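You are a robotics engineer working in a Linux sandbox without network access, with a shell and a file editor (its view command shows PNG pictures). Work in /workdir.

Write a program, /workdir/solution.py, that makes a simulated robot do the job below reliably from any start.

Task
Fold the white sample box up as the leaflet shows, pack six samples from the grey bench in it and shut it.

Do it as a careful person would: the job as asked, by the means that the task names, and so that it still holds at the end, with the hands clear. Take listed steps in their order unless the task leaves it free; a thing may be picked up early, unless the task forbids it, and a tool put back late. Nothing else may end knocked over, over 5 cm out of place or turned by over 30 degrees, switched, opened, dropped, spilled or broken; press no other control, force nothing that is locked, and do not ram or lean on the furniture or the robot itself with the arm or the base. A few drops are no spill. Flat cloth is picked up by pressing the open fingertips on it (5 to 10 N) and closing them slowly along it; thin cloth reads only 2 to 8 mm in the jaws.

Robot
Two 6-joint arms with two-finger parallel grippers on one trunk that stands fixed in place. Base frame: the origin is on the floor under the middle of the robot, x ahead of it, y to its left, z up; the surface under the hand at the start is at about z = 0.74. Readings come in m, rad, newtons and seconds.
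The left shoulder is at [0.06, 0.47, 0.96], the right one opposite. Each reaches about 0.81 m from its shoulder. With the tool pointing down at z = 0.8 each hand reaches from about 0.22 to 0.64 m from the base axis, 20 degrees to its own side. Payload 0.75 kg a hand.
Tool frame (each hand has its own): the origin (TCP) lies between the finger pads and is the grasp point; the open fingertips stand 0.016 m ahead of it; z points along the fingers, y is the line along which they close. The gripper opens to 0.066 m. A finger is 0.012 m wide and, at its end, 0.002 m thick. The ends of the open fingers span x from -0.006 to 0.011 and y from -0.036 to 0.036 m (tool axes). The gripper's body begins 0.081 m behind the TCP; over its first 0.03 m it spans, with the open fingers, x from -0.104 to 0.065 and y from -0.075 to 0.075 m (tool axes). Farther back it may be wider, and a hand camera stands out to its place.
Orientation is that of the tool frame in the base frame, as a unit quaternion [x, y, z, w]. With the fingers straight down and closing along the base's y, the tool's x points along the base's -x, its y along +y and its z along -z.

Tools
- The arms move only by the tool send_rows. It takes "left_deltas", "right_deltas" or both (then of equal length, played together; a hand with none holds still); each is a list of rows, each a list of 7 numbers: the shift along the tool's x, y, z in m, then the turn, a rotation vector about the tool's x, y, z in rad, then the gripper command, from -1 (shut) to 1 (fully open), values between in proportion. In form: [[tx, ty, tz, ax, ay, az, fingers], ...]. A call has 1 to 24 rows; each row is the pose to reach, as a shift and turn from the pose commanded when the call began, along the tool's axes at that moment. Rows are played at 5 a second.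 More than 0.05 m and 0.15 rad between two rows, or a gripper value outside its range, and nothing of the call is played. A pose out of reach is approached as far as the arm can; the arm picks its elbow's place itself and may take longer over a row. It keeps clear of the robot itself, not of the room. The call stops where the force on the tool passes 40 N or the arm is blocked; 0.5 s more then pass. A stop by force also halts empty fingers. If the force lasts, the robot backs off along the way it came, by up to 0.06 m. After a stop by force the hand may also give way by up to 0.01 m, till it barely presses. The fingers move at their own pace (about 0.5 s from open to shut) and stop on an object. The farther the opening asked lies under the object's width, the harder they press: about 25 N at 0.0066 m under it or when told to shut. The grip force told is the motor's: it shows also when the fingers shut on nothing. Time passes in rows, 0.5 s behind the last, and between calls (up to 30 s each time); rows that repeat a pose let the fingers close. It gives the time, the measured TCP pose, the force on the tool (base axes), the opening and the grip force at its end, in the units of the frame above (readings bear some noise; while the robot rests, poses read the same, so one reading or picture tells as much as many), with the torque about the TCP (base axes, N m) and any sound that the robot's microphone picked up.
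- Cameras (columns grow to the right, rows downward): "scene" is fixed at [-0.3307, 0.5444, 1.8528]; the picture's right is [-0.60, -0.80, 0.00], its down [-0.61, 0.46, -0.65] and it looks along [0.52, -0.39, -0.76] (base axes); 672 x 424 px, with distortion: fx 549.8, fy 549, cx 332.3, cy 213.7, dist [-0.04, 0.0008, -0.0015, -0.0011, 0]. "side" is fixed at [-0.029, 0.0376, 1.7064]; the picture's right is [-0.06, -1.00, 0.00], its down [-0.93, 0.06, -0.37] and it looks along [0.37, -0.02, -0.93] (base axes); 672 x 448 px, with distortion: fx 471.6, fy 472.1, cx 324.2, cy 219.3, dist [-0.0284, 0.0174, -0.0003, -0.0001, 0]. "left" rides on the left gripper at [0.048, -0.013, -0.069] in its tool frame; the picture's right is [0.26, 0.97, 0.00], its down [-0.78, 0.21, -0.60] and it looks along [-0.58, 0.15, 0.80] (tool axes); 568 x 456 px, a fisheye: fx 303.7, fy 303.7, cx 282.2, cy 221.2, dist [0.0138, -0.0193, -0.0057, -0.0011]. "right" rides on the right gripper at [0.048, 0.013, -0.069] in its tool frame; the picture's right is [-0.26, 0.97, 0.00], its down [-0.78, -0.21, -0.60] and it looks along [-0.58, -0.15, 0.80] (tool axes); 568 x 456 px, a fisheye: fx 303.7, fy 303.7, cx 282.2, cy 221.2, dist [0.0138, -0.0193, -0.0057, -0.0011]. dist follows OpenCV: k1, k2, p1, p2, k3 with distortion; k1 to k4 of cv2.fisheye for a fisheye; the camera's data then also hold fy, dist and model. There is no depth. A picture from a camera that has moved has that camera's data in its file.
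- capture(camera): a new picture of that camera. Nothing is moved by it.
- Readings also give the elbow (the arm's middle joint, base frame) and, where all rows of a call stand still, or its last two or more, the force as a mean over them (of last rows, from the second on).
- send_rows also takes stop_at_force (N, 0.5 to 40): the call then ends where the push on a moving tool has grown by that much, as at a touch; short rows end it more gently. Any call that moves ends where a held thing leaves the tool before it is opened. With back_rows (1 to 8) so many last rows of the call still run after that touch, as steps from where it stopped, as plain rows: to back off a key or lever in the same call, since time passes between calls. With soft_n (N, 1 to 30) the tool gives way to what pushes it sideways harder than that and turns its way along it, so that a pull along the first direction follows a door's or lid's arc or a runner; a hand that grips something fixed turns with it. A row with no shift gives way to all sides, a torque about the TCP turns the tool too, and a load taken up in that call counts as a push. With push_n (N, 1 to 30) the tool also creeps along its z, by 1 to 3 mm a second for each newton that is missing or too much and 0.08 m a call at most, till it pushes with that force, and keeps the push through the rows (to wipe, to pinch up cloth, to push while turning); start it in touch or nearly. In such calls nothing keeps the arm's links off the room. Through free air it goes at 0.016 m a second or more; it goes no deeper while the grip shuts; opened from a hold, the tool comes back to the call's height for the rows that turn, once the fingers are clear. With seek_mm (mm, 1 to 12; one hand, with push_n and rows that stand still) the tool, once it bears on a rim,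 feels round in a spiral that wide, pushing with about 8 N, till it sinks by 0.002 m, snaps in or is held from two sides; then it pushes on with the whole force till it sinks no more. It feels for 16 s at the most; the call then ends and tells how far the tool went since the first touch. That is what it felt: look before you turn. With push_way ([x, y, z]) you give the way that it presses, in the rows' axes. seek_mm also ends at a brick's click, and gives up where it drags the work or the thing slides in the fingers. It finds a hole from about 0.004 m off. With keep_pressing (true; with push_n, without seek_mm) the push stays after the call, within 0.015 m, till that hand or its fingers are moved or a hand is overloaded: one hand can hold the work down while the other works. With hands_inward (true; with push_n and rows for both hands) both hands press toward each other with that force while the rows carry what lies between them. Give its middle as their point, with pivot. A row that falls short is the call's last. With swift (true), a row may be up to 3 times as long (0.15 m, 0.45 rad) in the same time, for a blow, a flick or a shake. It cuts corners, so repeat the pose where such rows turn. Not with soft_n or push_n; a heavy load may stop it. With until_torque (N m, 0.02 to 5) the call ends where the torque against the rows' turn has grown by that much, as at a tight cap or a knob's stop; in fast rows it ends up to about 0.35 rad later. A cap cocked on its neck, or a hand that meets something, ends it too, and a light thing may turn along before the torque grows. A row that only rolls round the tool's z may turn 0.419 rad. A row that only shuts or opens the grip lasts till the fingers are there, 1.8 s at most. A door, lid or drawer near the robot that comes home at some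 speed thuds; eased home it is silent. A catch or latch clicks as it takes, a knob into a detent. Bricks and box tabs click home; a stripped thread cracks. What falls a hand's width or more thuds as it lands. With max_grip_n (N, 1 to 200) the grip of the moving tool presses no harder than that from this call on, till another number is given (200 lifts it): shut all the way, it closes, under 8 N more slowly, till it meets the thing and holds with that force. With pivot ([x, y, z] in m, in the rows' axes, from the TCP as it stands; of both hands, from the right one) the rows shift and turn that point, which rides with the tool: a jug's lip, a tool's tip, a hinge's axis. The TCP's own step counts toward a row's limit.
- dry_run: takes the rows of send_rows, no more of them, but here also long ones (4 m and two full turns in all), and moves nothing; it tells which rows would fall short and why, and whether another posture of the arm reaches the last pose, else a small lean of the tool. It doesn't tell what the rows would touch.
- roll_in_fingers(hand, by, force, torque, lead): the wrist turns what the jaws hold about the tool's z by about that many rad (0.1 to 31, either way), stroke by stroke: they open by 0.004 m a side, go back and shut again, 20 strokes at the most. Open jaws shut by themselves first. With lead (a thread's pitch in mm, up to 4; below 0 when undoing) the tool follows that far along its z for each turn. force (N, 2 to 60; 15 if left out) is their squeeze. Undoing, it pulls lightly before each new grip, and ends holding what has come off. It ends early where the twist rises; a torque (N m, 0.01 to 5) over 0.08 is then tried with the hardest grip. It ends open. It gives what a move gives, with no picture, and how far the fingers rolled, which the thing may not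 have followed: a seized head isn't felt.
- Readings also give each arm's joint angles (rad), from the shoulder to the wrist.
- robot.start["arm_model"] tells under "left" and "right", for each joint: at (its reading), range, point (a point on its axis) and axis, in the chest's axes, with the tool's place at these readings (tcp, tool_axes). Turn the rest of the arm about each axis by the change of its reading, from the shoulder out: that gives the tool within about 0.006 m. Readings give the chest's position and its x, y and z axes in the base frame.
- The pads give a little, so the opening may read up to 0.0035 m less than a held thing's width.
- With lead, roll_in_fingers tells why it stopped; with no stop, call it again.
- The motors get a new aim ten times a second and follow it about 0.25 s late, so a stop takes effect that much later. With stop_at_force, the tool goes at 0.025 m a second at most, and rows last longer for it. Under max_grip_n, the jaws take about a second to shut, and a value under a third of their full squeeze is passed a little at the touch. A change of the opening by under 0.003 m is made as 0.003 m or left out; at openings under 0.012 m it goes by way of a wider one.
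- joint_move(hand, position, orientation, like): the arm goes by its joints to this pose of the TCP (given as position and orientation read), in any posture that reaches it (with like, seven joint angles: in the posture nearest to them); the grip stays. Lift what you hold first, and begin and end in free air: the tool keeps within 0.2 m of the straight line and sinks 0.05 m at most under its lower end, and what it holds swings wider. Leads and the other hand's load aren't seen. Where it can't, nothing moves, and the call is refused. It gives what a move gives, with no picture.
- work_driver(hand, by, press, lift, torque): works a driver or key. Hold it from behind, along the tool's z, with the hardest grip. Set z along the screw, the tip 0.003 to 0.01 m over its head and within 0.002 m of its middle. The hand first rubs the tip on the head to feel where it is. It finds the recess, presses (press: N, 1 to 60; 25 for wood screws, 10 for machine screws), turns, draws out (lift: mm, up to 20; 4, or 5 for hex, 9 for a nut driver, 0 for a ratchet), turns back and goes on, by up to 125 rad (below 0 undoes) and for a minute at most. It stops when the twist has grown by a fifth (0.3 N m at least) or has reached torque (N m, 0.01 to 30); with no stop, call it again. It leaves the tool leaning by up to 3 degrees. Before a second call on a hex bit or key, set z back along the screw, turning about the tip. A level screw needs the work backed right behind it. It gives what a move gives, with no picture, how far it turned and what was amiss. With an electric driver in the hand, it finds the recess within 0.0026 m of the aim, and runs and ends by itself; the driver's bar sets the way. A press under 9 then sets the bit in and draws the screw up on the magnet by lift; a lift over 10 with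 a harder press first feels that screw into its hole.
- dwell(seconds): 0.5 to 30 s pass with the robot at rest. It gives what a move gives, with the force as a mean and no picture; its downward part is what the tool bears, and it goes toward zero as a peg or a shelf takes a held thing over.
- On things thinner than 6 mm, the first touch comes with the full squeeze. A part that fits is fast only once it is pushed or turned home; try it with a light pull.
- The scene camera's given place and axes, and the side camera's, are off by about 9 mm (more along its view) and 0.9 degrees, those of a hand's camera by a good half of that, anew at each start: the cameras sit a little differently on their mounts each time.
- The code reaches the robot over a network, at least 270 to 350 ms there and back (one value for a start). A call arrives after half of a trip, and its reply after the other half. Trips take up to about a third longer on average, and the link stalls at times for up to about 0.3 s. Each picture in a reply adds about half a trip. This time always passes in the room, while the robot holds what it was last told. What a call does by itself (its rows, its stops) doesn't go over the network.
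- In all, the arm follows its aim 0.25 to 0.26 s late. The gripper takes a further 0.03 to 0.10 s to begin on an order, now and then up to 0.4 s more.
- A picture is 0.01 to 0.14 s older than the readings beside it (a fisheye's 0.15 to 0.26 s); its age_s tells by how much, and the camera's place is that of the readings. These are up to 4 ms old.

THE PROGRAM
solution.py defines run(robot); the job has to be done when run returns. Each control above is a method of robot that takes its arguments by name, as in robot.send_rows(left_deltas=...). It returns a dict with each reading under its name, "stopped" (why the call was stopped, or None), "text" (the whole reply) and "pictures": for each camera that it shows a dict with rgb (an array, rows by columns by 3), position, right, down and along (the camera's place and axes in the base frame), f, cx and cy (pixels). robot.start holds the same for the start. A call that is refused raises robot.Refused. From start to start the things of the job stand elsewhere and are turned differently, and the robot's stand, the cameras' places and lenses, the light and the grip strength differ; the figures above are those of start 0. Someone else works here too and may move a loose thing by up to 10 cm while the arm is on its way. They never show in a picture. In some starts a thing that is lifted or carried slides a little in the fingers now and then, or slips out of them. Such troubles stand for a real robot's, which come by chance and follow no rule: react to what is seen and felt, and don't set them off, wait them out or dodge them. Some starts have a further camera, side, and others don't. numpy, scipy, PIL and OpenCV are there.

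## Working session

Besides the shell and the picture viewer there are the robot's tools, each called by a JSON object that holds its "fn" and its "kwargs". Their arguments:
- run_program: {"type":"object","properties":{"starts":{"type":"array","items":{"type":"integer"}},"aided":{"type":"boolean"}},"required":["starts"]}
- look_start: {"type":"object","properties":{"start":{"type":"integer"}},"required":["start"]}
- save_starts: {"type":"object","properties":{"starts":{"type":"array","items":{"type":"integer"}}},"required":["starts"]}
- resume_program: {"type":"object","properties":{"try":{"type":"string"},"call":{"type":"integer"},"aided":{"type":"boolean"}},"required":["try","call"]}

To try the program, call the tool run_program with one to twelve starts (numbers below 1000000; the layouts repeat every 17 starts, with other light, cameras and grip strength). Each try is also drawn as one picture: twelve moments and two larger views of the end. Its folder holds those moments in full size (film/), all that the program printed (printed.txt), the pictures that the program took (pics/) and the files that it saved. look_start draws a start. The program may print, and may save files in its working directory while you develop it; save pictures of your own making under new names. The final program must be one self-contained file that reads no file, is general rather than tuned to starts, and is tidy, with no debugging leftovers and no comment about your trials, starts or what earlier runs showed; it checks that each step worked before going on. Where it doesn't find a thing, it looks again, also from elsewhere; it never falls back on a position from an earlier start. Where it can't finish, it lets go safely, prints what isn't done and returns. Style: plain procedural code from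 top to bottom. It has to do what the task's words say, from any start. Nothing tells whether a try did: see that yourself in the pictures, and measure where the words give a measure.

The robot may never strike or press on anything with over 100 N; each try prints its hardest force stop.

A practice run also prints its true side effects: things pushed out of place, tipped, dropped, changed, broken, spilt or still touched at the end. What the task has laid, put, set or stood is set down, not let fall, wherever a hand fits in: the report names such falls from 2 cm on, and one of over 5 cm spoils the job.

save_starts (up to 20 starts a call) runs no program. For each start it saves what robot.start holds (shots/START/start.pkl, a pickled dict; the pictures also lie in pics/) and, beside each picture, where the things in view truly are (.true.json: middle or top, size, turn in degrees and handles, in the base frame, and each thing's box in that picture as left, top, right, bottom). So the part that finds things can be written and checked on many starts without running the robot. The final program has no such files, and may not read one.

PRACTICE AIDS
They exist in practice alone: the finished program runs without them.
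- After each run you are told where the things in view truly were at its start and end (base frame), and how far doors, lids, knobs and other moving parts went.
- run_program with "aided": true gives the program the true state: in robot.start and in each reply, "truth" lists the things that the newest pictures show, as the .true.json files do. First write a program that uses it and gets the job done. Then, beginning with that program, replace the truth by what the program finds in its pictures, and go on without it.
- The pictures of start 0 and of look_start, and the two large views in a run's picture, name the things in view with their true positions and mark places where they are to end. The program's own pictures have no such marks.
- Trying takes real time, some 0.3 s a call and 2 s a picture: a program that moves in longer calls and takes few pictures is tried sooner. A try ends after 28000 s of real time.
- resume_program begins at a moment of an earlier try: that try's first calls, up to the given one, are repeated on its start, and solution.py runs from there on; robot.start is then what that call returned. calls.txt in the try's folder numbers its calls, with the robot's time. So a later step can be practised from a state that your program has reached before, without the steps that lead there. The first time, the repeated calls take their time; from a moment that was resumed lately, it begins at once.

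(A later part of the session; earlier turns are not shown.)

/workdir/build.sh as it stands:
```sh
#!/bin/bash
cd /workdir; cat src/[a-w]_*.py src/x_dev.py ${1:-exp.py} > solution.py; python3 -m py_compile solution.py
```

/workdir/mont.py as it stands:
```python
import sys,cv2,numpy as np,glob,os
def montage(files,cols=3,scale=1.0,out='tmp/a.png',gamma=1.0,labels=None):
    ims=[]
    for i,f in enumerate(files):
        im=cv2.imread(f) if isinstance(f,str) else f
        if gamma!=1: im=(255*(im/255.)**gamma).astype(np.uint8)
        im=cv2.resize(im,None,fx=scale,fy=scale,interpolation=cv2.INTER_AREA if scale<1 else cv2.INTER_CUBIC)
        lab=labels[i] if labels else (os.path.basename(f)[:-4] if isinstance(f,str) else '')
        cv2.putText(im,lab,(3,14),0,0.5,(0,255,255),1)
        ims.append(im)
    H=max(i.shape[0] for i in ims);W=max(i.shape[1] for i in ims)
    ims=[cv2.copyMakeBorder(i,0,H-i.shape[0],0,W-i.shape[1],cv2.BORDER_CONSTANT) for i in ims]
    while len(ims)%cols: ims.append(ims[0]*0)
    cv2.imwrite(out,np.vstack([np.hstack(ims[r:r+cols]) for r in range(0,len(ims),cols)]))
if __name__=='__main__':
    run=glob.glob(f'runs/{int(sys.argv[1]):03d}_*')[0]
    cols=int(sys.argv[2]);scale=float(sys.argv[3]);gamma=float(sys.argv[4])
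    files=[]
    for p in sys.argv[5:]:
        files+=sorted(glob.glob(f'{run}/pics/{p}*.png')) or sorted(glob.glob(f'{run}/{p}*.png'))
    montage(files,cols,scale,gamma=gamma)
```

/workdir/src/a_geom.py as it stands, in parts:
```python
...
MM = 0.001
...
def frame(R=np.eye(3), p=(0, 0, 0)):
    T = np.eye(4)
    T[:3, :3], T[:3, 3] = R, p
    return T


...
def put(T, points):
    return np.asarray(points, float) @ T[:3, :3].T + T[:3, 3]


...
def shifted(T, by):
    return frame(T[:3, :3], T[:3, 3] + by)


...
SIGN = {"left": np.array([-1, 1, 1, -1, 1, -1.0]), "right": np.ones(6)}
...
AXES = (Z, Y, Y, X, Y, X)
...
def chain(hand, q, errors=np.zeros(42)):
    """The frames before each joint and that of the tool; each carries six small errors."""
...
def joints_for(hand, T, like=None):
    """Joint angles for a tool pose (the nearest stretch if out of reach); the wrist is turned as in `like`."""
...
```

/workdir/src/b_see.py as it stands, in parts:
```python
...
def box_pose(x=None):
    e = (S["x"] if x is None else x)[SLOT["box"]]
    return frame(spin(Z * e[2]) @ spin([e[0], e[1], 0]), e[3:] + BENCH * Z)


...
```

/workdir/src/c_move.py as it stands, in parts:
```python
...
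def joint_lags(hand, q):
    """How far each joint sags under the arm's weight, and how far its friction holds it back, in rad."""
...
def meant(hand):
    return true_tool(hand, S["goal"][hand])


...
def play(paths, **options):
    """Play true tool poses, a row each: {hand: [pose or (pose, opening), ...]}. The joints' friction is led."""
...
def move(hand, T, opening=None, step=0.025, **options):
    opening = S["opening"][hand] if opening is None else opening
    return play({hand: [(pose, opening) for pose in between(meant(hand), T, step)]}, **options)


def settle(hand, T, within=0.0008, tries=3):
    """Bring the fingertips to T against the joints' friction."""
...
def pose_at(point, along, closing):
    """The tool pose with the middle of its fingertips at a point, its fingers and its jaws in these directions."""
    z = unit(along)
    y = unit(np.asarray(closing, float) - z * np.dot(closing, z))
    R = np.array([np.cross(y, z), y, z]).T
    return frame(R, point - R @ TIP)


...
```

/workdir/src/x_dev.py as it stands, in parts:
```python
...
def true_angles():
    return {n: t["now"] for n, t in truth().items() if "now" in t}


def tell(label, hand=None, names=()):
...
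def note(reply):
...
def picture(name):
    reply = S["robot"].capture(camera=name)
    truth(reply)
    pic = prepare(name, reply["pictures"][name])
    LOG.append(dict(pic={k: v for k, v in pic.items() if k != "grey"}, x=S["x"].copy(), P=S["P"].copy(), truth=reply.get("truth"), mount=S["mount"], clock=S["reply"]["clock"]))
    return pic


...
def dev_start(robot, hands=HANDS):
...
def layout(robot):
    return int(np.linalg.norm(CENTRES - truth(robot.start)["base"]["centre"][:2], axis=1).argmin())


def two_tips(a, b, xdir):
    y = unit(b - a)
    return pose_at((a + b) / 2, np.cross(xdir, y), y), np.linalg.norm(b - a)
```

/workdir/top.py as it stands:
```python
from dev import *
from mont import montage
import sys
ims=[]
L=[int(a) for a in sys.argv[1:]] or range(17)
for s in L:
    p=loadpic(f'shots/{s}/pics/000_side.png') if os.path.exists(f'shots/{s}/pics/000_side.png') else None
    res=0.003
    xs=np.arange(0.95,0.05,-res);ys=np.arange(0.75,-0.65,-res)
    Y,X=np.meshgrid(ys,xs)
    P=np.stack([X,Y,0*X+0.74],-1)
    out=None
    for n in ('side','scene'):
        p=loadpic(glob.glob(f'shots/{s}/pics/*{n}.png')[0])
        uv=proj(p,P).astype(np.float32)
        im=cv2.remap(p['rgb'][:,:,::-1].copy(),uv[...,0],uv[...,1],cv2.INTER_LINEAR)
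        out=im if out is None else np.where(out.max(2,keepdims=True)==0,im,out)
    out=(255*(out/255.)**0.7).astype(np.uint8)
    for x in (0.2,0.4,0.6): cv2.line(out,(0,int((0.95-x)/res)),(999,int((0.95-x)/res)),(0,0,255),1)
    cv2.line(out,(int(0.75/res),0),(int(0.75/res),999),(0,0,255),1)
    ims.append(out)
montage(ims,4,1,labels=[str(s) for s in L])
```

View /workdir/tmp/a.png

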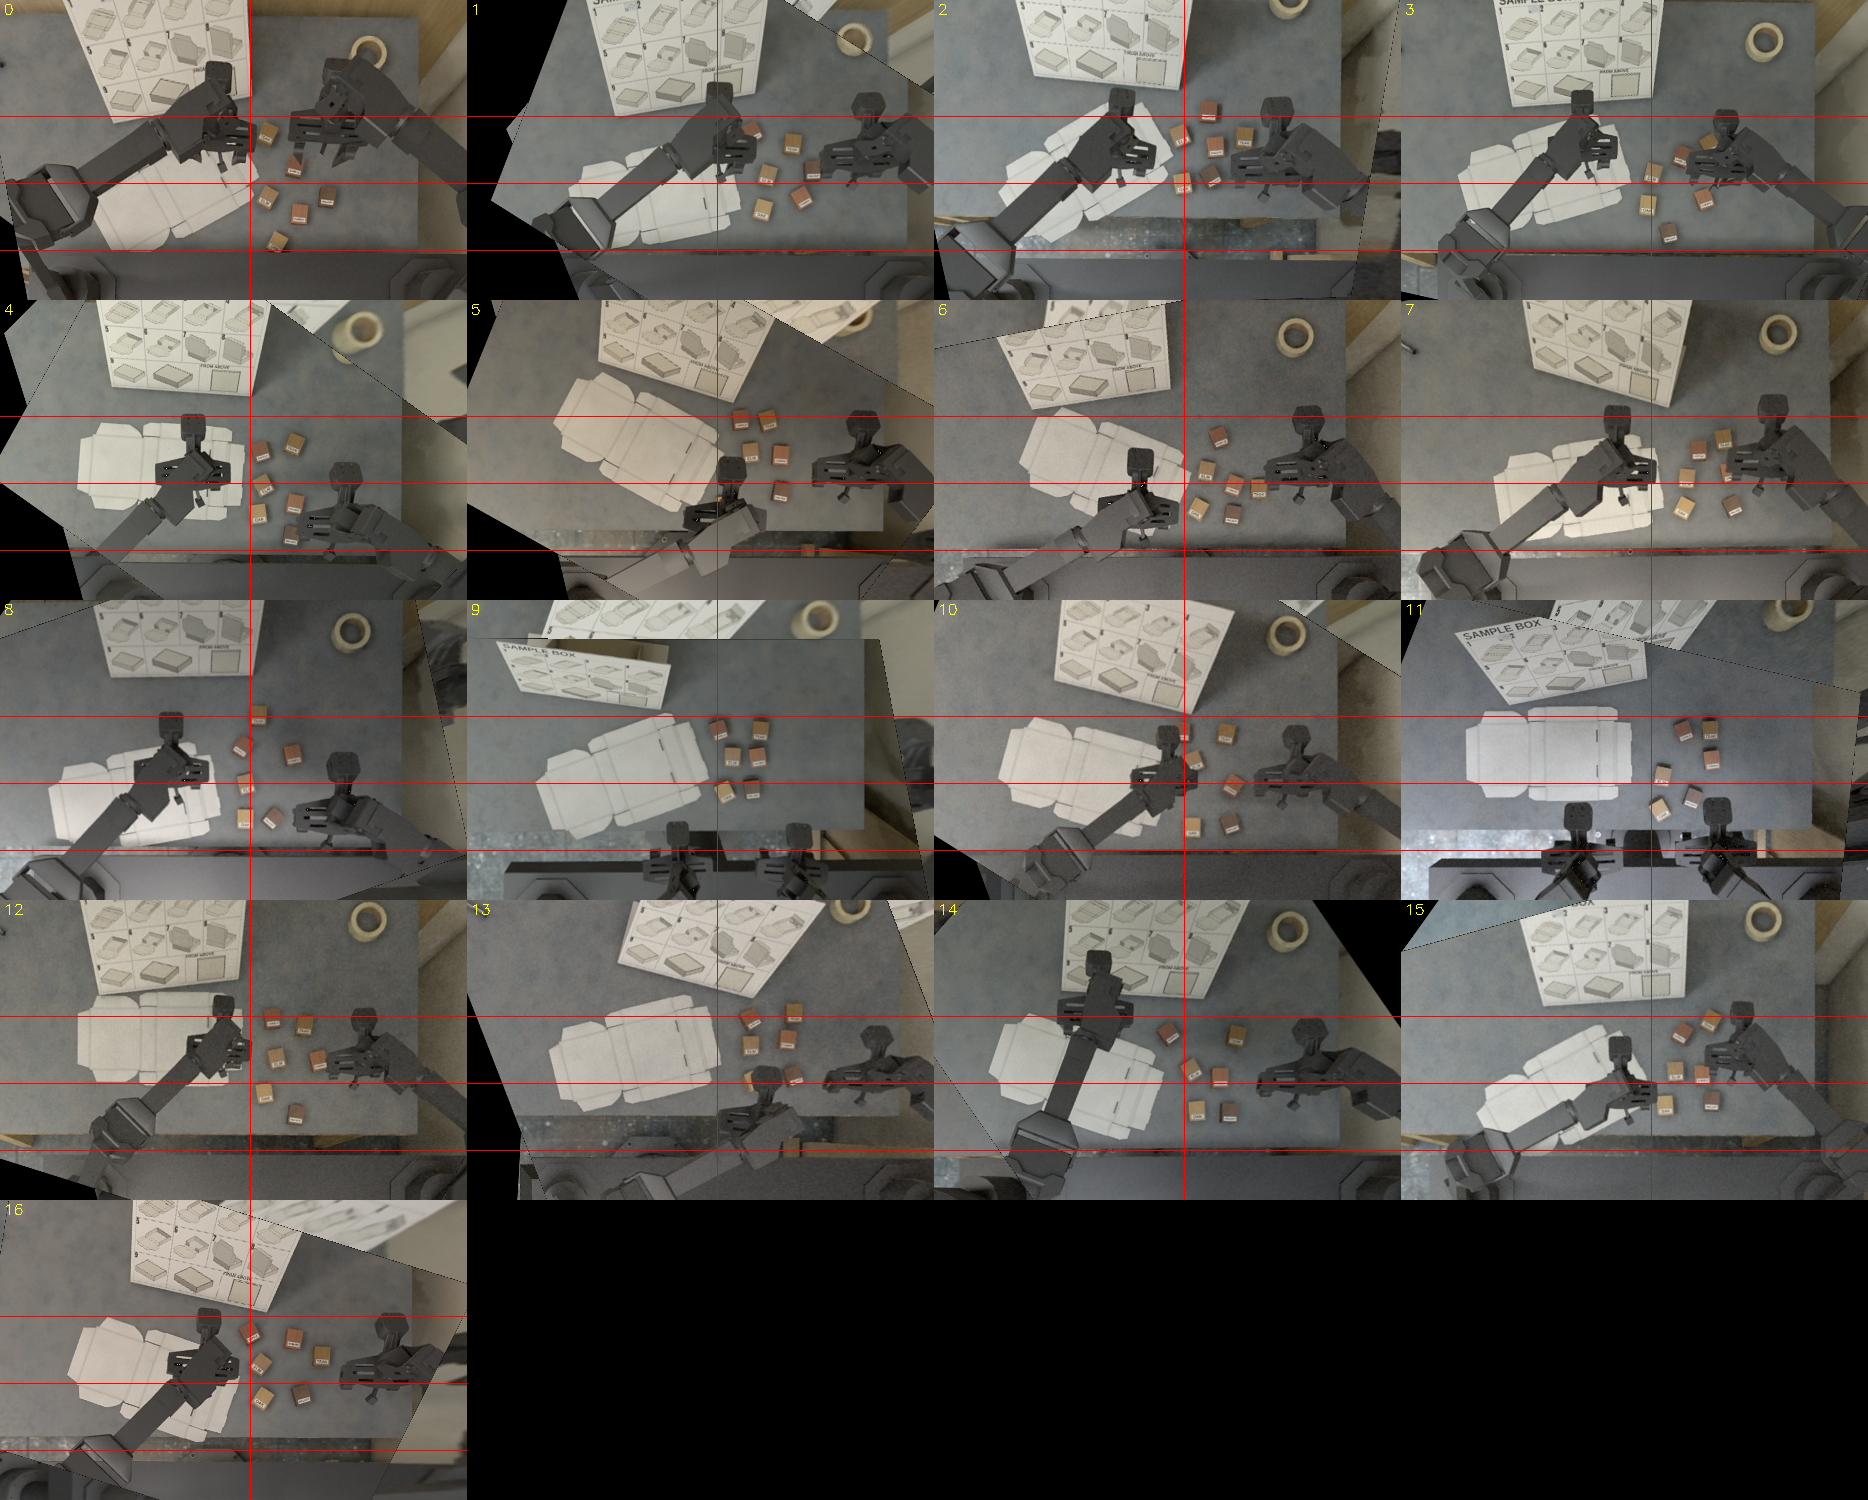

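```bash
cd /workdir
cat > exp.py <<'EOF'

def experiment(robot):
    dev_start(robot, ["left"])
    v = layout(robot)
    B = box_pose(); h = "left"
    P = lambda x, y, z: put(B, np.array([x, y, z]) * MM)
    ax = B[:3, :3]
    move(h, pose_at(P(-110, 0, 80), -Z, ax[:, 0]))
    a = 16
    def pose(tau, w, press=12):
        t = np.radians(tau)
        inner = np.array([-96.5 + a, 0, 3.0 - press])
        return two_tips(P(*(inner + max(w, 0.1) * np.array([-np.cos(t), 0, np.sin(t)]))), P(*inner), ax[:, 1])[0]
    def edge(theta):
        t = np.radians(theta)
        return np.array([a + 45 * np.cos(t) + 1.5 * np.sin(t), -1.5 + 45 * np.sin(t) - 1.5 * np.cos(t)])
    def hold(theta, depth):
        e = edge(theta); d = np.linalg.norm(e)
        return np.degrees(np.arctan2(e[1], e[0]) - np.arcsin(depth / d)), np.sqrt(d * d - depth * depth) - 0.087 * depth
    def width(theta, tau):
        e = edge(theta); t = np.radians(tau)
        depth = e[1] * np.cos(t) - e[0] * np.sin(t)
        return e[0] * np.cos(t) + e[1] * np.sin(t) - 0.087 * depth, depth
    cur = [0, 66]
    def go(points, lead=0, press=12, **kw):
        rows = []
        for tau, w in points:
            n = int(max(abs(tau - cur[0]) / 2, abs(w - cur[1]) / 3)) + 1
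            for k in range(n):
                t, ww = cur[0] + (tau - cur[0]) * (k + 1) / n, cur[1] + (w - cur[1]) * (k + 1) / n
                rows.append((pose(t, ww, press), (ww - lead) * MM))
            cur[:] = tau, w
        play({h: rows}, **kw)
    ang = lambda: true_angles()["left side"]
    T = pose(-2.7, 66, -6); cur[0] = -2.7
    move(h, T); settle(h, T)
    move(h, pose(-2.7, 66), step=0.004)
    go([hold(0, 0)] * 6, 5, max_grip_n=10); tell("squeeze", h)
    go([hold(t, 0) for t in range(2, 34, 2)], 5); tell("lift", h)
    go([hold(t, 0) for t in range(30, 16, -2)], 2); tell("back", h)
    go([(cur[0], 66), (0, 66)]); tell("level", h); picture("left")
    t0 = ang()
    w, depth = width(t0, 0)
    go([(0, w)] * 5, 5); tell("squeeze", h)
    go([hold(t, depth) for t in np.arange(t0, 70, 2)], 5); tell(f"lift {cur[0]:.0f}", h); picture("left")
    go([hold(t, depth) for t in np.arange(68, 50, -2)], 2); tell("back", h)
    go([(cur[0], 66), (0, 62)]); tell("level", h); picture("left")
    for top in (90, 110, 125, 140):
        t0 = ang()
        path = []
        for t in np.arange(t0, top + 0.1, 2.5):
            tau = max(0, t - 85, min(t - t0, t - 60) * 0.5)
            path.append((tau, width(t, tau)[0]))
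        go(path, 2, max_grip_n=25); tell(f"fold {top} {cur[0]:.0f} {cur[1]:.0f}", h); picture("left")
        go([(cur[0], 45), (0, 50)]); tell("level", h)
    move(h, shifted(meant(h), Z * 0.1)); picture("side"); picture("scene"); tell("away", h)
    for k in range(2):
        note(robot.dwell(seconds=15)); tell("wait")
EOF
./build.sh
```

```text
(no output)
```

{"fn": "run_program", "kwargs": {"starts": [4,11], "aided": true}}

```text
start 4: the program ran to its end; ended at 193 s after 57 calls; force stops 1, the hardest at 40 N; side effects: none; picture: runs/009_start4/film.png
truly, at the start (base frame, m): white sample box middle [0.448, 0.206, 0.741], turned -3.0 degrees; sample middle [0.506, -0.023, 0.749], turned -72.0 degrees; white sample box inside top [0.449, 0.207, 0.743], turned -3.0 degrees; sample middle [0.322, -0.017, 0.749], turned -82.0 degrees; sample middle [0.257, -0.117, 0.749], turned -99.0 degrees; sample middle [0.407, -0.031, 0.749], turned -61.0 degrees; sample middle [0.53, -0.123, 0.749], turned -112.0 degrees; sample middle [0.352, -0.126, 0.749], turned -100.0 degrees; white sample box left side middle [0.329, 0.213, 0.741], turned to 0.0 degrees (shut 90.0, open 0.0); white sample box left front ear middle [0.323, 0.106, 0.741], turned to -0.0 degrees (shut 90.0, open 0.0); white sample box front wall middle [0.442, 0.101, 0.741], turned to -0.0 degrees (shut 90.0, open 0.0); white sample box wall top middle [0.441, 0.076, 0.741], turned to -0.0 degrees (shut 90.0, open 0.0); white sample box left back ear middle [0.336, 0.316, 0.741], turned to 0.0 degrees (shut 90.0, open 0.0); white sample box back wall middle [0.455, 0.31, 0.741], turned to -0.0 degrees (shut 90.0, open 0.0); white sample box inner wall middle [0.439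, 0.05, 0.741], turned to 0.0 degrees (shut 90.0, open 0.0); white sample box right side middle [0.567, 0.198, 0.741], turned to 0.0 degrees (shut 90.0, open 0.0)
truly, at the end (base frame, m): white sample box middle [0.458, 0.204, 0.742], turned -2.0 degrees; sample middle [0.506, -0.023, 0.749], turned -72.0 degrees; white sample box inside top [0.458, 0.206, 0.743], turned -2.0 degrees; sample middle [0.322, -0.017, 0.749], turned -82.0 degrees; sample middle [0.257, -0.117, 0.749], turned -99.0 degrees; sample middle [0.407, -0.031, 0.749], turned -61.0 degrees; sample middle [0.53, -0.123, 0.749], turned -112.0 degrees; sample middle [0.352, -0.126, 0.749], turned -100.0 degrees; white sample box left side middle [0.339, 0.209, 0.742], turned to 0.0 degrees (shut 90.0, open 0.0); white sample box left front ear middle [0.335, 0.103, 0.742], turned to 0.0 degrees (shut 90.0, open 0.0); white sample box left back ear middle [0.344, 0.313, 0.742], turned to 0.0 degrees (shut 90.0, open 0.0); white sample box front wall middle [0.454, 0.1, 0.742], turned to 0.0 degrees (shut 90.0, open 0.0); white sample box back wall middle [0.463, 0.308, 0.741], turned to -0.0 degrees (shut 90.0, open 0.0); white sample box wall top middle [0.453, 0.074, 0.742], turned to -0.0 degrees (shut 90.0, open 0.0); white sample box inner wall middle [0.452, 0.049, 0.742], turned to -0.0 degrees (shut 90.0, open 0.0); white sample box left lid wing middle [0.358, 0.415, 0.742], turned to 0.0 degrees (shut 90.0, open 0.0)
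truly, parts that move: white sample box left side turns from 90 (shut) to 0 (open) degrees: 0 at the start, 0 to 0 on the way, 0 at the end; white sample box left front ear turns from 90 (shut) to 0 (open) degrees: -0 at the start, -0 to -0 on the way, 0 at the end; white sample box front wall turns from 90 (shut) to 0 (open) degrees: -0 at the start, -0 to -0 on the way, 0 at the end; white sample box wall top turns from 90 (shut) to 0 (open) degrees: -0 at the start, -0 to -0 on the way, -0 at the end; white sample box left back ear turns from 90 (shut) to 0 (open) degrees: 0 at the start, 0 to 0 on the way, 0 at the end; white sample box back wall turns from 90 (shut) to 0 (open) degrees: -0 at the start, -0 to -0 on the way, -0 at the end; white sample box inner wall turns from 90 (shut) to 0 (open) degrees: 0 at the start, 0 to 0 on the way, -0 at the end; white sample box right side turns from 90 (shut) to 0 (open) degrees: 0 at the start, 0 to 0 on the way, 0 at the end
4   4.8   4.3]
   ## stops so far: 1, the hardest at 40 N
64s back: box [0.447, 0.205, 0.741] -4.0 t0 |  | l tip [-107.8   -0.3   21.3] lag [-5.8 -0.3 12.6] w 53.9 g 0.0 F [ 9.6 -4.8 -5.2]
   ## stops so far: 1, the hardest at 40 N
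69s level: box [0.448, 0.205, 0.742] -3.0 t0 |  | l tip [-116.7   -1.1    4.2] lag [-5.2 -1.1 13.2] w 63.8 g 0.0 F [ 7.1 -3.7 -6.4]
   ## stops so far: 1, the hardest at 40 N
   ## stops so far: 1, the hardest at 40 N
80s fold 90 15 25: box [0.448, 0.205, 0.742] -3.0 t0 |  | l tip [-100.1   -1.6    7. ] lag [-7.5 -1.6 12.7] w 23.8 g 0.0 F [-7.6  3.5  2.2]
   ## stops so far: 1, the hardest at 40 N
85s level: box [0.45, 0.205, 0.742] -3.0 t0 |  | l tip [-110.8   -1.7    2.7] lag [-5.3 -1.7 11.7] w 50.8 g 0.1 F [ 6.4 -4.4 -4.4]
   ## stops so far: 1, the hardest at 40 N
   ## stops so far: 1, the hardest at 40 N
98s fold 110 25 16: box [0.45, 0.205, 0.742] -3.0 t0 |  | l tip [-95.3  -1.1   7.1] lag [-7.5 -1.1 12.7] w 13.5 g 0.1 F [-8.3  4.5  2.4]
   ## stops so far: 1, the hardest at 40 N
104s level: box [0.454, 0.205, 0.742] -3.0 t0 |  | l tip [-110.9   -1.1    3.7] lag [-5.4 -1.1 12.7] w 48.3 g 0.1 F [ 7.2 -2.8 -4.1]
   ## stops so far: 1, the hardest at 40 N
   ## stops so far: 1, the hardest at 40 N
   ## stops so far: 1, the hardest at 40 N
119s fold 125 40 14: box [0.454, 0.205, 0.742] -3.0 t0 |  | l tip [-93.9  -0.9   8.3] lag [-8.1 -0.9 12.8] w 12.2 g 0.1 F [-10.3   4.5   2.8]
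   ## stops so far: 1, the hardest at 40 N
   ## stops so far: 1, the hardest at 40 N
128s level: box [0.457, 0.204, 0.742] -2.0 t0 |  | l tip [-111.5   -0.7    3.8] lag [-6.  -0.7 12.8] w 48.3 g 0.0 F [ 6.2 -3.9 -4.9]
   ## stops so far: 1, the hardest at 40 N
   ## stops so far: 1, the hardest at 40 N
   ## stops so far: 1, the hardest at 40 N
146s fold 140 55 11: box [0.459, 0.204, 0.741] -2.0 t0 |  | l tip [-89.8  -3.   12.8] lag [-6.3 -3.  17.5] w 10.2 g 0.0 F [-13.6   6.4  10.6]
   ## stops so far: 1, the hardest at 40 N
   ## stops so far: 1, the hardest at 40 N
158s level: box [0.458, 0.204, 0.742] -2.0 t0 |  | l tip [-111.6   -0.7    3.8] lag [-6.1 -0.7 12.8] w 51.0 g 0.1 F [ 7.6 -3.8 -4.8]
   ## stops so far: 1, the hardest at 40 N
160s away: box [0.458, 0.204, 0.742] -2.0 t0 |  | l tip [-109.6   -0.7  103.8] lag [-4.1 -0.7 12.8] w 51.0 g 0.0 F [-0.2  0.4 -4.4]
   ## stops so far: 1, the hardest at 40 N
177s wait: box [0.458, 0.204, 0.742] -2.0 t0 | 
   ## stops so far: 1, the hardest at 40 N
193s wait: box [0.458, 0.204, 0.742] -2.0 t0 |

start 11: the program ran to its end; ended at 223 s after 57 calls; force stops 0; side effects: none; picture: runs/009_start11/film.png
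truly, at the start (base frame, m): white sample box middle [0.48, 0.226, 0.741], turned 1.0 degrees; sample middle [0.414, -0.045, 0.749], turned -101.0 degrees; white sample box inside top [0.48, 0.228, 0.743], turned 1.0 degrees; sample middle [0.547, -0.108, 0.749], turned -69.0 degrees; sample middle [0.347, -0.136, 0.749], turned -111.0 degrees; sample middle [0.313, -0.037, 0.749], turned -60.0 degrees; sample middle [0.462, -0.192, 0.749], turned -83.0 degrees; sample middle [0.551, -0.187, 0.749], turned -87.0 degrees; white sample box left front ear middle [0.362, 0.118, 0.741], turned to -0.0 degrees (shut 90.0, open 0.0); white sample box left side middle [0.361, 0.225, 0.741], turned to 0.0 degrees (shut 90.0, open 0.0); white sample box front wall middle [0.481, 0.122, 0.741], turned to -0.0 degrees (shut 90.0, open 0.0); white sample box wall top middle [0.482, 0.096, 0.741], turned to -0.0 degrees (shut 90.0, open 0.0); white sample box inner wall middle [0.482, 0.071, 0.741], turned to 0.0 degrees (shut 90.0, open 0.0); white sample box left back ear middle [0.36, 0.329, 0.741], turned to 0.0 degrees (shut 90.0, open 0.0); white sample box back wall middle [0.479, 0.331, 0.741], turned to -0.0 degrees (shut 90.0, open 0.0); white sample box right front ear middle [0.6, 0.121, 0.741], turned to -0.0 degrees (shut 90.0, open 0.0)
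truly, at the end (base frame, m): white sample box middle [0.507, 0.224, 0.742], turned 2.0 degrees; sample middle [0.414, -0.045, 0.749], turned -101.0 degrees; white sample box inside top [0.507, 0.225, 0.743], turned 2.0 degrees; sample middle [0.547, -0.108, 0.749], turned -69.0 degrees; sample middle [0.347, -0.136, 0.749], turned -111.0 degrees; sample middle [0.313, -0.037, 0.749], turned -60.0 degrees; sample middle [0.462, -0.192, 0.749], turned -83.0 degrees; sample middle [0.551, -0.187, 0.749], turned -87.0 degrees; white sample box left side middle [0.388, 0.219, 0.742], turned to 0.0 degrees (shut 90.0, open 0.0); white sample box left front ear middle [0.392, 0.113, 0.742], turned to 0.3 degrees (shut 90.0, open 0.0); white sample box left back ear middle [0.385, 0.323, 0.742], turned to 0.5 degrees (shut 90.0, open 0.0); white sample box front wall middle [0.511, 0.119, 0.742], turned to 0.1 degrees (shut 90.0, open 0.0); white sample box back wall middle [0.504, 0.328, 0.742], turned to -0.0 degrees (shut 90.0, open 0.0); white sample box wall top middle [0.512, 0.094, 0.742], turned to -0.0 degrees (shut 90.0, open 0.0); white sample box inner wall middle [0.513, 0.068, 0.742], turned to -0.0 degrees (shut 90.0, open 0.0); white sample box left lid wing middle [0.391, 0.426, 0.742], turned to 0.0 degrees (shut 90.0, open 0.0)
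truly, parts that move: white sample box left front ear turns from 90 (shut) to 0 (open) degrees: -0 at the start, -0 to 0.3 on the way, 0.3 at the end; white sample box left side turns from 90 (shut) to 0 (open) degrees: 0 at the start, 0 to 1.5 on the way, 0 at the end; white sample box front wall turns from 90 (shut) to 0 (open) degrees: -0 at the start, -0 to 0.3 on the way, 0.1 at the end; white sample box wall top turns from 90 (shut) to 0 (open) degrees: -0 at the start, -0 to -0 on the way, -0 at the end; white sample box inner wall turns from 90 (shut) to 0 (open) degrees: 0 at the start, 0 to 0 on the way, -0 at the end; white sample box left back ear turns from 90 (shut) to 0 (open) degrees: 0 at the start, 0 to 0.5 on the way, 0.5 at the end; white sample box back wall turns from 90 (shut) to 0 (open) degrees: -0 at the start, -0 to -0 on the way, -0 at the end; white sample box right front ear turns from 90 (shut) to 0 (open) degrees: -0 at the start, -0 to -0 on the way, -0 at the end
left view 177 251
left view 129 181
left view 140 189
left view 181 236
39s squeeze: box [0.481, 0.226, 0.741] 1.0 t0 |  | l tip [-113.4    0.2    1.2] lag [-2.4  0.2 11.7] w 65.5 g 8.7 F [-16.7  12.4  30.7]
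43s lift: box [0.484, 0.224, 0.741] 1.0 t0 |  | l tip [-102.5   -3.    12.8] lag [ 5.5 -3.  11.3] w 53.8 g 0.1 F [-8.4  4.1 19.9]
45s back: box [0.484, 0.224, 0.741] 1.0 t0 |  | l tip [-105.8   -2.9    8.3] lag [ 4.4 -2.9 11.8] w 57.7 g 0.2 F [ 1.5  0.2 12.5]
48s level: box [0.486, 0.223, 0.741] 1.0 t0 |  | l tip [-107.8   -3.5    2.5] lag [ 5.7 -3.5 11.5] w 65.5 g 0.1 F [ 1.4  0.1 12.9]
50s squeeze: box [0.485, 0.223, 0.741] 1.0 t0 |  | l tip [-105.3   -3.6    2.6] lag [ 5.8 -3.6 11.6] w 58.9 g 6.6 F [-11.6   7.8  23.5]
59s lift 52: box [0.484, 0.223, 0.741] 1.0 t0 |  | l tip [-91.8  -3.7  22.4] lag [ 4.7 -3.7 10.6] w 46.0 g 0.1 F [-6.4  3.  13.4]
62s back: box [0.484, 0.223, 0.741] 1.0 t0 |  | l tip [-98.5  -3.8  20.4] lag [ 3.6 -3.8 11.6] w 52.6 g 0.1 F [ 8.  -3.6  6.1]
69s level: box [0.485, 0.222, 0.741] 1.0 t0 |  | l tip [-107.    -4.     2.7] lag [ 4.5 -4.  11.7] w 61.2 g 0.0 F [ 0.3 -0.3 13.4]
112s fold 90 14 26: box [0.506, 0.22, 0.741] 2.0 t0 |  | l tip [-93.2  -9.1   5.9] lag [-0.2 -9.1 11.8] w 23.4 g 0.1 F [-9.6  3.8 19.5]
117s level: box [0.509, 0.221, 0.742] 2.0 t0 |  | l tip [-102.2   -9.     2.8] lag [ 3.3 -9.  11.8] w 48.8 g 0.0 F [ 1.4 -2.4  9.3]
129s fold 110 25 16: box [0.509, 0.221, 0.742] 2.0 t0 |  | l tip [-84.1  -8.9   5.8] lag [ 3.7 -8.9 11.4] w 12.5 g 0.1 F [-5.8 -0.6 15.5]
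135s level: box [0.509, 0.221, 0.742] 2.0 t0 |  | l tip [-102.    -8.4    2.5] lag [ 3.5 -8.4 11.5] w 48.8 g 0.1 F [ 2.3 -3.5  9.9]
150s fold 125 40 14: box [0.508, 0.222, 0.742] 2.0 t0 |  | l tip [-82.8  -8.7   7.3] lag [ 3.  -8.7 11.9] w 11.3 g 0.0 F [ 1.6 -2.1 13.6]
160s level: box [0.508, 0.222, 0.741] 2.0 t0 |  | l tip [-102.9   -7.6    2.6] lag [ 2.6 -7.6 11.6] w 48.4 g 0.1 F [ 3.3 -3.   8.7]
177s fold 140 55 11: box [0.506, 0.223, 0.741] 2.0 t0 |  | l tip [-83.   -7.    7.3] lag [ 0.6 -7.  12. ] w 8.6 g 0.0 F [-1.9 -0.4 11.1]
188s level: box [0.507, 0.224, 0.742] 2.0 t0 |  | l tip [-104.4   -5.8    1.8] lag [ 1.1 -5.8 10.8] w 49.9 g 0.1 F [-0.8 -0.6 13.1]
190s away: box [0.507, 0.224, 0.742] 2.0 t0 |  | l tip [-110.2   -1.2   89.4] lag [-4.7 -1.2 -1.6] w 50.7 g 0.1 F [-0.8  0.2 -5.1]
207s wait: box [0.507, 0.224, 0.742] 2.0 t0 | 
223s wait: box [0.507, 0.224, 0.742] 2.0 t0 |
```

```bash
cd /workdir; head -12 runs/009_start4/printed.txt | cut -c1-330; cat > t_kp.py <<'EOF'
import pickle,glob,sys
import numpy as np
exec(open('src/a_geom.py').read()); exec(open('src/c_move.py').read())
np.set_printoptions(precision=3,suppress=True,linewidth=200)
rows=[]
for f in sorted(glob.glob('runs/00[678]_*/log.pkl'))+['runs/009_start11/log.pkl']:
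    L=pickle.load(open(f,'rb')); D=[];TT=[];G=[]
    for e in L:
        if 'r' not in e or 'left' not in e['aim']: continue
        r=e['r']
        if r['stopped']: break
        h='left'; q=e['q'][h]
        fr=chain(h,q); p=fr[-1][:3,3]
        fix=(p-np.array(r[h+'_position']))@fr[-1][:3,:3]
        qc=joints_for(h,e['aim'][h]@frame(p=fix),q)
        ax=np.array([fr[j][:3,:3]@AXES[j]*SIGN[h][j] for j in range(6)])
        tau=np.array([ax[j]@(np.cross(p-fr[j][:3,3],r[h+'_force'])+r[h+'_ft_torque']) for j in range(6)])
        if np.abs(qc-q).max()>0.12: continue
        D.append(q-qc);TT.append(tau);G.append(joint_lags(h,q)[0])
    D,TT,G=map(np.array,(D,TT,G))
    out=[]
    for j in range(6):
        A=np.c_[TT[:,j],G[:,j]] if j in(1,2,3,4) else TT[:,j:j+1]
        c=np.linalg.lstsq(A,D[:,j],rcond=None)[0]; res=(A@c-D[:,j]).std()
        out.append(f"{c[0]*1000:.2f}" + (f"/{c[1]:.2f}" if len(c)>1 else "")+f"({res*1000:.1f})")
    print(f[5:16],len(D),' '.join(out), np.abs(TT).max(0))
EOF
python3 t_kp.py
```

```text
left view 182 253
left view 134 186
left view 129 181
left view 164 236
   ## stops so far: 1, the hardest at 40 N
   ## stopped in row 3 (left hand): the force on the tool passed its limit at 40 N (the readings are from after the stop); the commanded pose is now the measured one
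stopped: stopped in row 3 (left hand): the force on the tool passed its limit at 40 N (the readings are from after the stop); the commanded pose is now the measured one
39s squeeze: box [0.448, 0.205, 0.741] -3.0 t0 |  | l tip [-115.2   -0.6    1. ] lag [-4.2 -0.6 11.5] w 65.1 g 0.4 F [-1.   0.6  0.4]
   ## stops so far: 1, the hardest at 40 N
43s lift: box [0.446, 0.205, 0.742] -4.0 t0 |  | l tip [-115.7   -0.5   14. ] lag [-7.8 -0.5 12.4] w 54.1 g 0.0 F [-7.3  3.8  3.9]
   ## stops so far: 1, the hardest at 40 N
46s back: box [0.446, 0.205, 0.742] -4.0 t0 |  | l tip [-116.2    0.1    9. ] lag [-6.1  0.1 12.5] w 57.1 g 0.0 F [ 6.7 -3.8 -4.8]
006_start4/ 37 9.36(3.4) 6.28/0.95(7.3) 3.85/0.81(3.8) 10.58/1.35(3.4) 1.96/-0.70(4.5) 38.53(4.4) [1.328 5.656 3.301 0.767 3.036 0.178]
007_start11 25 6.54(3.3) 3.64/0.61(10.5) 3.39/1.05(3.7) 10.09/1.92(3.0) 0.16/1.51(5.0) 48.57(4.7) [0.915 5.7   3.42  0.304 2.362 0.203]
007_start3/ 28 9.10(3.7) 6.50/0.76(7.5) 3.81/0.84(3.8) -0.26/2.27(3.1) 0.32/0.79(4.3) 57.66(3.8) [1.192 3.108 2.851 0.43  2.232 0.168]
007_start4/ 28 4.26(3.6) 4.36/0.71(9.2) 3.29/0.91(3.6) 0.94/1.41(3.3) 0.46/1.78(5.6) 58.25(4.9) [1.595 4.618 3.28  0.366 2.458 0.189]
008_start11 21 7.22(3.0) 4.94/0.77(7.2) 4.55/0.82(3.0) 12.61/1.82(3.9) 5.38/0.86(6.4) 57.62(3.5) [1.113 8.454 2.835 0.411 3.7   0.215]
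008_start4/ 25 10.51(3.1) 4.61/0.83(8.7) 3.34/0.81(3.2) 6.53/2.00(4.6) 4.11/1.92(7.1) 65.26(5.1) [0.77  7.791 2.995 0.358 3.69  0.193]
009_start11 41 11.13(6.3) 3.58/0.50(12.3) 3.27/1.73(18.3) 7.91/0.84(10.3) 4.86/3.06(19.2) 43.75(12.3) [1.605 7.581 3.756 1.006 4.507 0.329]
```

```bash
cd /workdir; cat > t_kp2.py <<'EOF'
import pickle,glob,sys
import numpy as np
exec(open('src/a_geom.py').read()); exec(open('src/c_move.py').read())
np.set_printoptions(precision=1,suppress=True,linewidth=200)
L=pickle.load(open(sys.argv[1],'rb'))
for e in L:
    if 'r' not in e or 'left' not in e['aim']: continue
    r=e['r']
    h='left'; q=e['q'][h]
    fr=chain(h,q); p=fr[-1][:3,3]
    fix=(p-np.array(r[h+'_position']))@fr[-1][:3,:3]
    qc=joints_for(h,e['aim'][h]@frame(p=fix),q)
    ax=np.array([fr[j][:3,:3]@AXES[j]*SIGN[h][j] for j in range(6)])
    tau=np.array([ax[j]@(np.cross(p-fr[j][:3,3],r[h+'_force'])+r[h+'_ft_torque']) for j in range(6)])
    print(f"{r['clock']:.0f}",(q-qc-joint_lags(h,q)[0])*1000,tau*10,r[h+'_force'],r[h+'_ft_torque'])
EOF
python3 t_kp2.py runs/008_start11/log.pkl | head -24
```

```text
2 [ -0.2 -11.9  -6.3  -0.1   1.7  -1.1] [ -5.  -14.4 -11.8  -2.3  -0.4   0.1] [1.4, 0.1, 3.8] [0.07, 0.06, 0.01]
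4 [ -0.  -11.   -2.1  -0.1  -2.3  -0.9] [ 3.4 -4.9  0.3  1.1  3.1  0.3] [-1.6, 0.6, 0.9] [0.05, -0.04, 0.03]
7 [  0.5 -13.9  -6.2   3.8   2.9   4.6] [  2.4 -14.1  -8.7   1.6   0.5   0.8] [-0.1, -0.8, 3.3] [0.05, 0.08, 0.08]
12 [ 2.3 -9.9  8.4  0.9 -2.3  8.1] [ 7.5  2.  23.9 -0.1 14.8  0.7] [-7.8, 0.9, 1.5] [0.03, -0.07, 0.09]
15 [-0.6 -9.6 -4.2  1.5 -8.8 -0.2] [ -7.  -11.9 -12.3  -3.8  -2.2  -0.7] [2.4, 0.8, 2.4] [-0.04, -0.03, -0.09]
20 [  3.1 -12.7   8.6  -2.2  -0.6 -11.6] [ 7.1  7.5 28.4 -1.2 17.5 -1.5] [-8.0, 3.4, 0.3] [0.04, -0.02, -0.15]
24 [  4.9  13.9 -20.2   0.5   1.9   5.5] [  1.1  -1.4 -26.9   2.2 -17.8   1.2] [8.4, 0.1, 1.2] [-0.09, -0.12, 0.12]
30 [ -1.5 -14.7  11.6  -1.8   4.2  13.6] [-2.5  5.6 28.1  1.1 16.9  1.5] [-6.0, 5.1, 1.3] [0.03, 0.12, 0.15]
31 [-4.9 -8.4 -5.4  1.9  1.  -4.6] [ -5.7 -15.3 -13.8  -2.6  -3.1  -0.7] [2.6, 0.0, 3.1] [0.01, 0.1, -0.07]
32 [-6.6 13.3  6.8  3.1 -2.9 -4.9] [-2.8 17.3 13.6 -1.9  2.4 -1. ] [-0.7, 1.8, -3.8] [-0.04, -0.1, -0.1]
34 [-3.5 15.7  6.9 -3.7 -3.3 -3.2] [-0.6 18.6  7.1 -0.5 -1.9 -0.8] [0.6, 0.0, -5.2] [-0.11, -0.04, -0.09]
35 [ 6.  14.8  6.1 -5.4 -1.3  5.6] [ 1.7 16.1  2.5 -0.1 -2.5 -0.5] [1.2, -1.4, -4.7] [0.11, 0.05, -0.04]
37 [  3.6 -40.9   5.8   2.1  29.1  -7.4] [ -0.4 -72.9  16.5   0.9  37.   -1.7] [-10.8, 9.2, 28.0] [0.28, 0.99, -0.13]
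39 [  6.5 -38.1   5.7   2.7  32.9  -5.5] [  5.9 -84.5   7.9   2.3  34.5  -2.1] [-11.1, 7.6, 30.4] [0.21, 0.92, -0.18]
41 [  7.  -35.8   2.4 -13.8  10.8  16.7] [  1.7 -63.8   7.8  -2.   20.8   1.4] [-10.3, 7.3, 20.8] [0.09, -0.84, 0.12]
43 [  5.4 -35.9   1.1  -7.4  11.   11.9] [  4.2 -73.2  12.2  -1.7  28.6   2.1] [-12.9, 8.4, 24.2] [0.2, -0.98, 0.17]
46 [  5.7 -38.2   4.9  -6.    4.4  11.4] [  1.6 -63.9   2.7  -3.   21.7   1.3] [-8.9, 6.3, 19.7] [0.21, -0.89, 0.08]
47 [  4.6 -35.4  -1.3  -4.   12.8  13.4] [  3.7 -58.8   6.5  -1.1  24.9   2. ] [-9.5, 5.9, 18.6] [0.21, -0.79, 0.13]
49 [  4.7 -35.7  -0.8  -2.1  11.5  12.1] [  3.7 -63.   -0.8   0.1  23.5   1.9] [-8.0, 4.7, 18.6] [0.18, -0.76, 0.12]
52 [  3.5 -34.1  -2.5   4.5  16.    5.4] [  6.3 -57.2   2.6   2.7  27.3   1.3] [-8.3, 4.2, 17.3] [0.1, -0.56, 0.08]
54 [  9.7 -30.7   3.6   6.3  23.2   6.8] [ 11.1 -47.2  16.6   4.1  36.7   1.8] [-11.8, 5.3, 16.8] [0.12, -0.42, 0.12]
55 [  28.9 -122.3  156.1  -36.8 -170.5  -12. ] [ 3.   1.6  5.1  1.5  1.9 -0.1] [-2.2, 0.5, 0.2] [-0.13, -0.13, 0.09]
58 [  29.  -122.6  156.9  -36.8 -174.1  -12.1] [ -7.4  -4.5 -18.2   0.1 -11.4   0.3] [6.2, -2.5, -1.7] [0.04, 0.14, 0.01]
60 [  31.8 -108.4  156.3  -33.9 -175.3  -17.6] [ -5.8   0.7 -26.6   1.4 -22.9  -1.2] [8.5, -4.7, -4.9] [-0.17, -0.1, -0.02]
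```

```bash
cd /workdir; grep -h "##" runs/00[3-9]*/printed.txt | cut -c1-400 | sort | uniq -c | sort -rn | head; python3 - <<'EOF'
import pickle
L=pickle.load(open('runs/009_start4/log.pkl','rb'))
for e in L:
    if 'r' in e and e['r']['stopped']:
        r=e['r']; print({k:v for k,v in r.items() if k not in('truth',)}); break
EOF
grep -h -i "reach" runs/00[3-5]*/printed.txt | cut -c1-600 | head -3
```

```text
     28    ## stops so far: 1, the hardest at 40 N
      1    ## stopped in row 3 (left hand): the force on the tool passed its limit at 40 N (the readings are from after the stop); the commanded pose is now the measured one
      1    ## stopped in row 1 (left hand): the held thing left the tool; the commanded pose is now the measured one
{'stopped': 'stopped in row 3 (left hand): the force on the tool passed its limit at 40 N (the readings are from after the stop); the commanded pose is now the measured one', 'text': "clock: 39.1\nleft_position: [0.3333, 0.2118, 0.7588]\nleft_orientation: [0.721, 0.693, -0.009, 0.016]\nleft_force: [-1.0, 0.7, 0.4]\nleft_ft_torque: [0.07, 0.02, -0.02]\nleft_width: 0.0651\nleft_grasp_force: 0.4\nleft_joint angles: [0.747, 0.476, 0.0, 2.025, 0.033, 0.611, -0.892]\nleft_elbow: [0.2, 0.3401, 1.199]\nright_position: [0.304, -0.2569, 0.9964]\nright_orientation: [0.0, 1.0, -0.013, -0.006]\nright_force: [0.0, 0.4, -0.7]\nright_ft_torque: [0.01, 0.04, -0.01]\nright_width: 0.066\nright_grasp_force: 0.1\nright_joint angles: [0.724, -0.075, 0.0, 1.871, -0.01, 1.372, 0.726]\nright_elbow: [0.088, -0.445, 1.264]\nleft joints allow a turn about the tool's z of: [2.094, -3.84]\nchest position: [-0.0001, -0.0003, 0.9601]\nchest axes: [[1.0, 0.0, 0.0], [0.0, 1.0, 0.0], [0.0, 0.0, 1.0]]\nstops so far: 1, the hardest at 40 N\nstopped in row 3 (left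 hand): the force on the tool passed its limit at 40 N (the readings are from after the stop); the commanded pose is now the measured one", 'clock': 39.1, 'left_position': [0.3333, 0.2118, 0.7588], 'left_orientation': [0.721, 0.693, -0.009, 0.016], 'left_force': [-1.0, 0.7, 0.4], 'left_ft_torque': [0.07, 0.02, -0.02], 'left_width': 0.0651, 'left_grasp_force': 0.4, 'left_joint angles': [0.747, 0.476, 0.0, 2.025, 0.033, 0.611, -0.892], 'left_elbow': [0.2, 0.3401, 1.199], 'right_position': [0.304, -0.2569, 0.9964], 'right_orientation': [0.0, 1.0, -0.013, -0.006], 'right_force': [0.0, 0.4, -0.7], 'right_ft_torque': [0.01, 0.04, -0.01], 'right_width': 0.066, 'right_grasp_force': 0.1, 'right_joint angles': [0.724, -0.075, 0.0, 1.871, -0.01, 1.372, 0.726], 'right_elbow': [0.088, -0.445, 1.264], "left joints allow a turn about the tool's z of": [2.094, -3.84], 'chest position': [-0.0001, -0.0003, 0.9601], 'chest axes': [[1.0, 0.0, 0.0], [0.0, 1.0, 0.0], [0.0, 0.0, 1.0]], 'stops so far': '1, the hardest at 40 N', 'stopped in row 3 (left hand)': 'the force on the tool passed its limit at 40 N (the readings are from after the stop); the commanded pose is now the measured one'}
0.23374533653259277 {'stopped': None, 'text': 'left hand would fall short: row 2 (row 2: the arm is stretched; short by 0.439 m and 0.0 rad; no clear posture reaches the last pose from here)', 'left hand would fall short': 'row 2 (row 2: the arm is stretched; short by 0.439 m and 0.0 rad; no clear posture reaches the last pose from here)', 'truth': [{'name': 'white sample box', 'centre': [0.374, 0.135, 0.741], 'size': [0.193, 0.163, 0.003], 'yaw': 12.0, 'tilt': 0, 'foot_top_z': [0.74, 0.743]}, {'name': 'sample', 'centre': [0.51, -0.205, 0.749], 'size': [0.046, 0.056, 0.018], 'yaw': -97.0, 'til
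```

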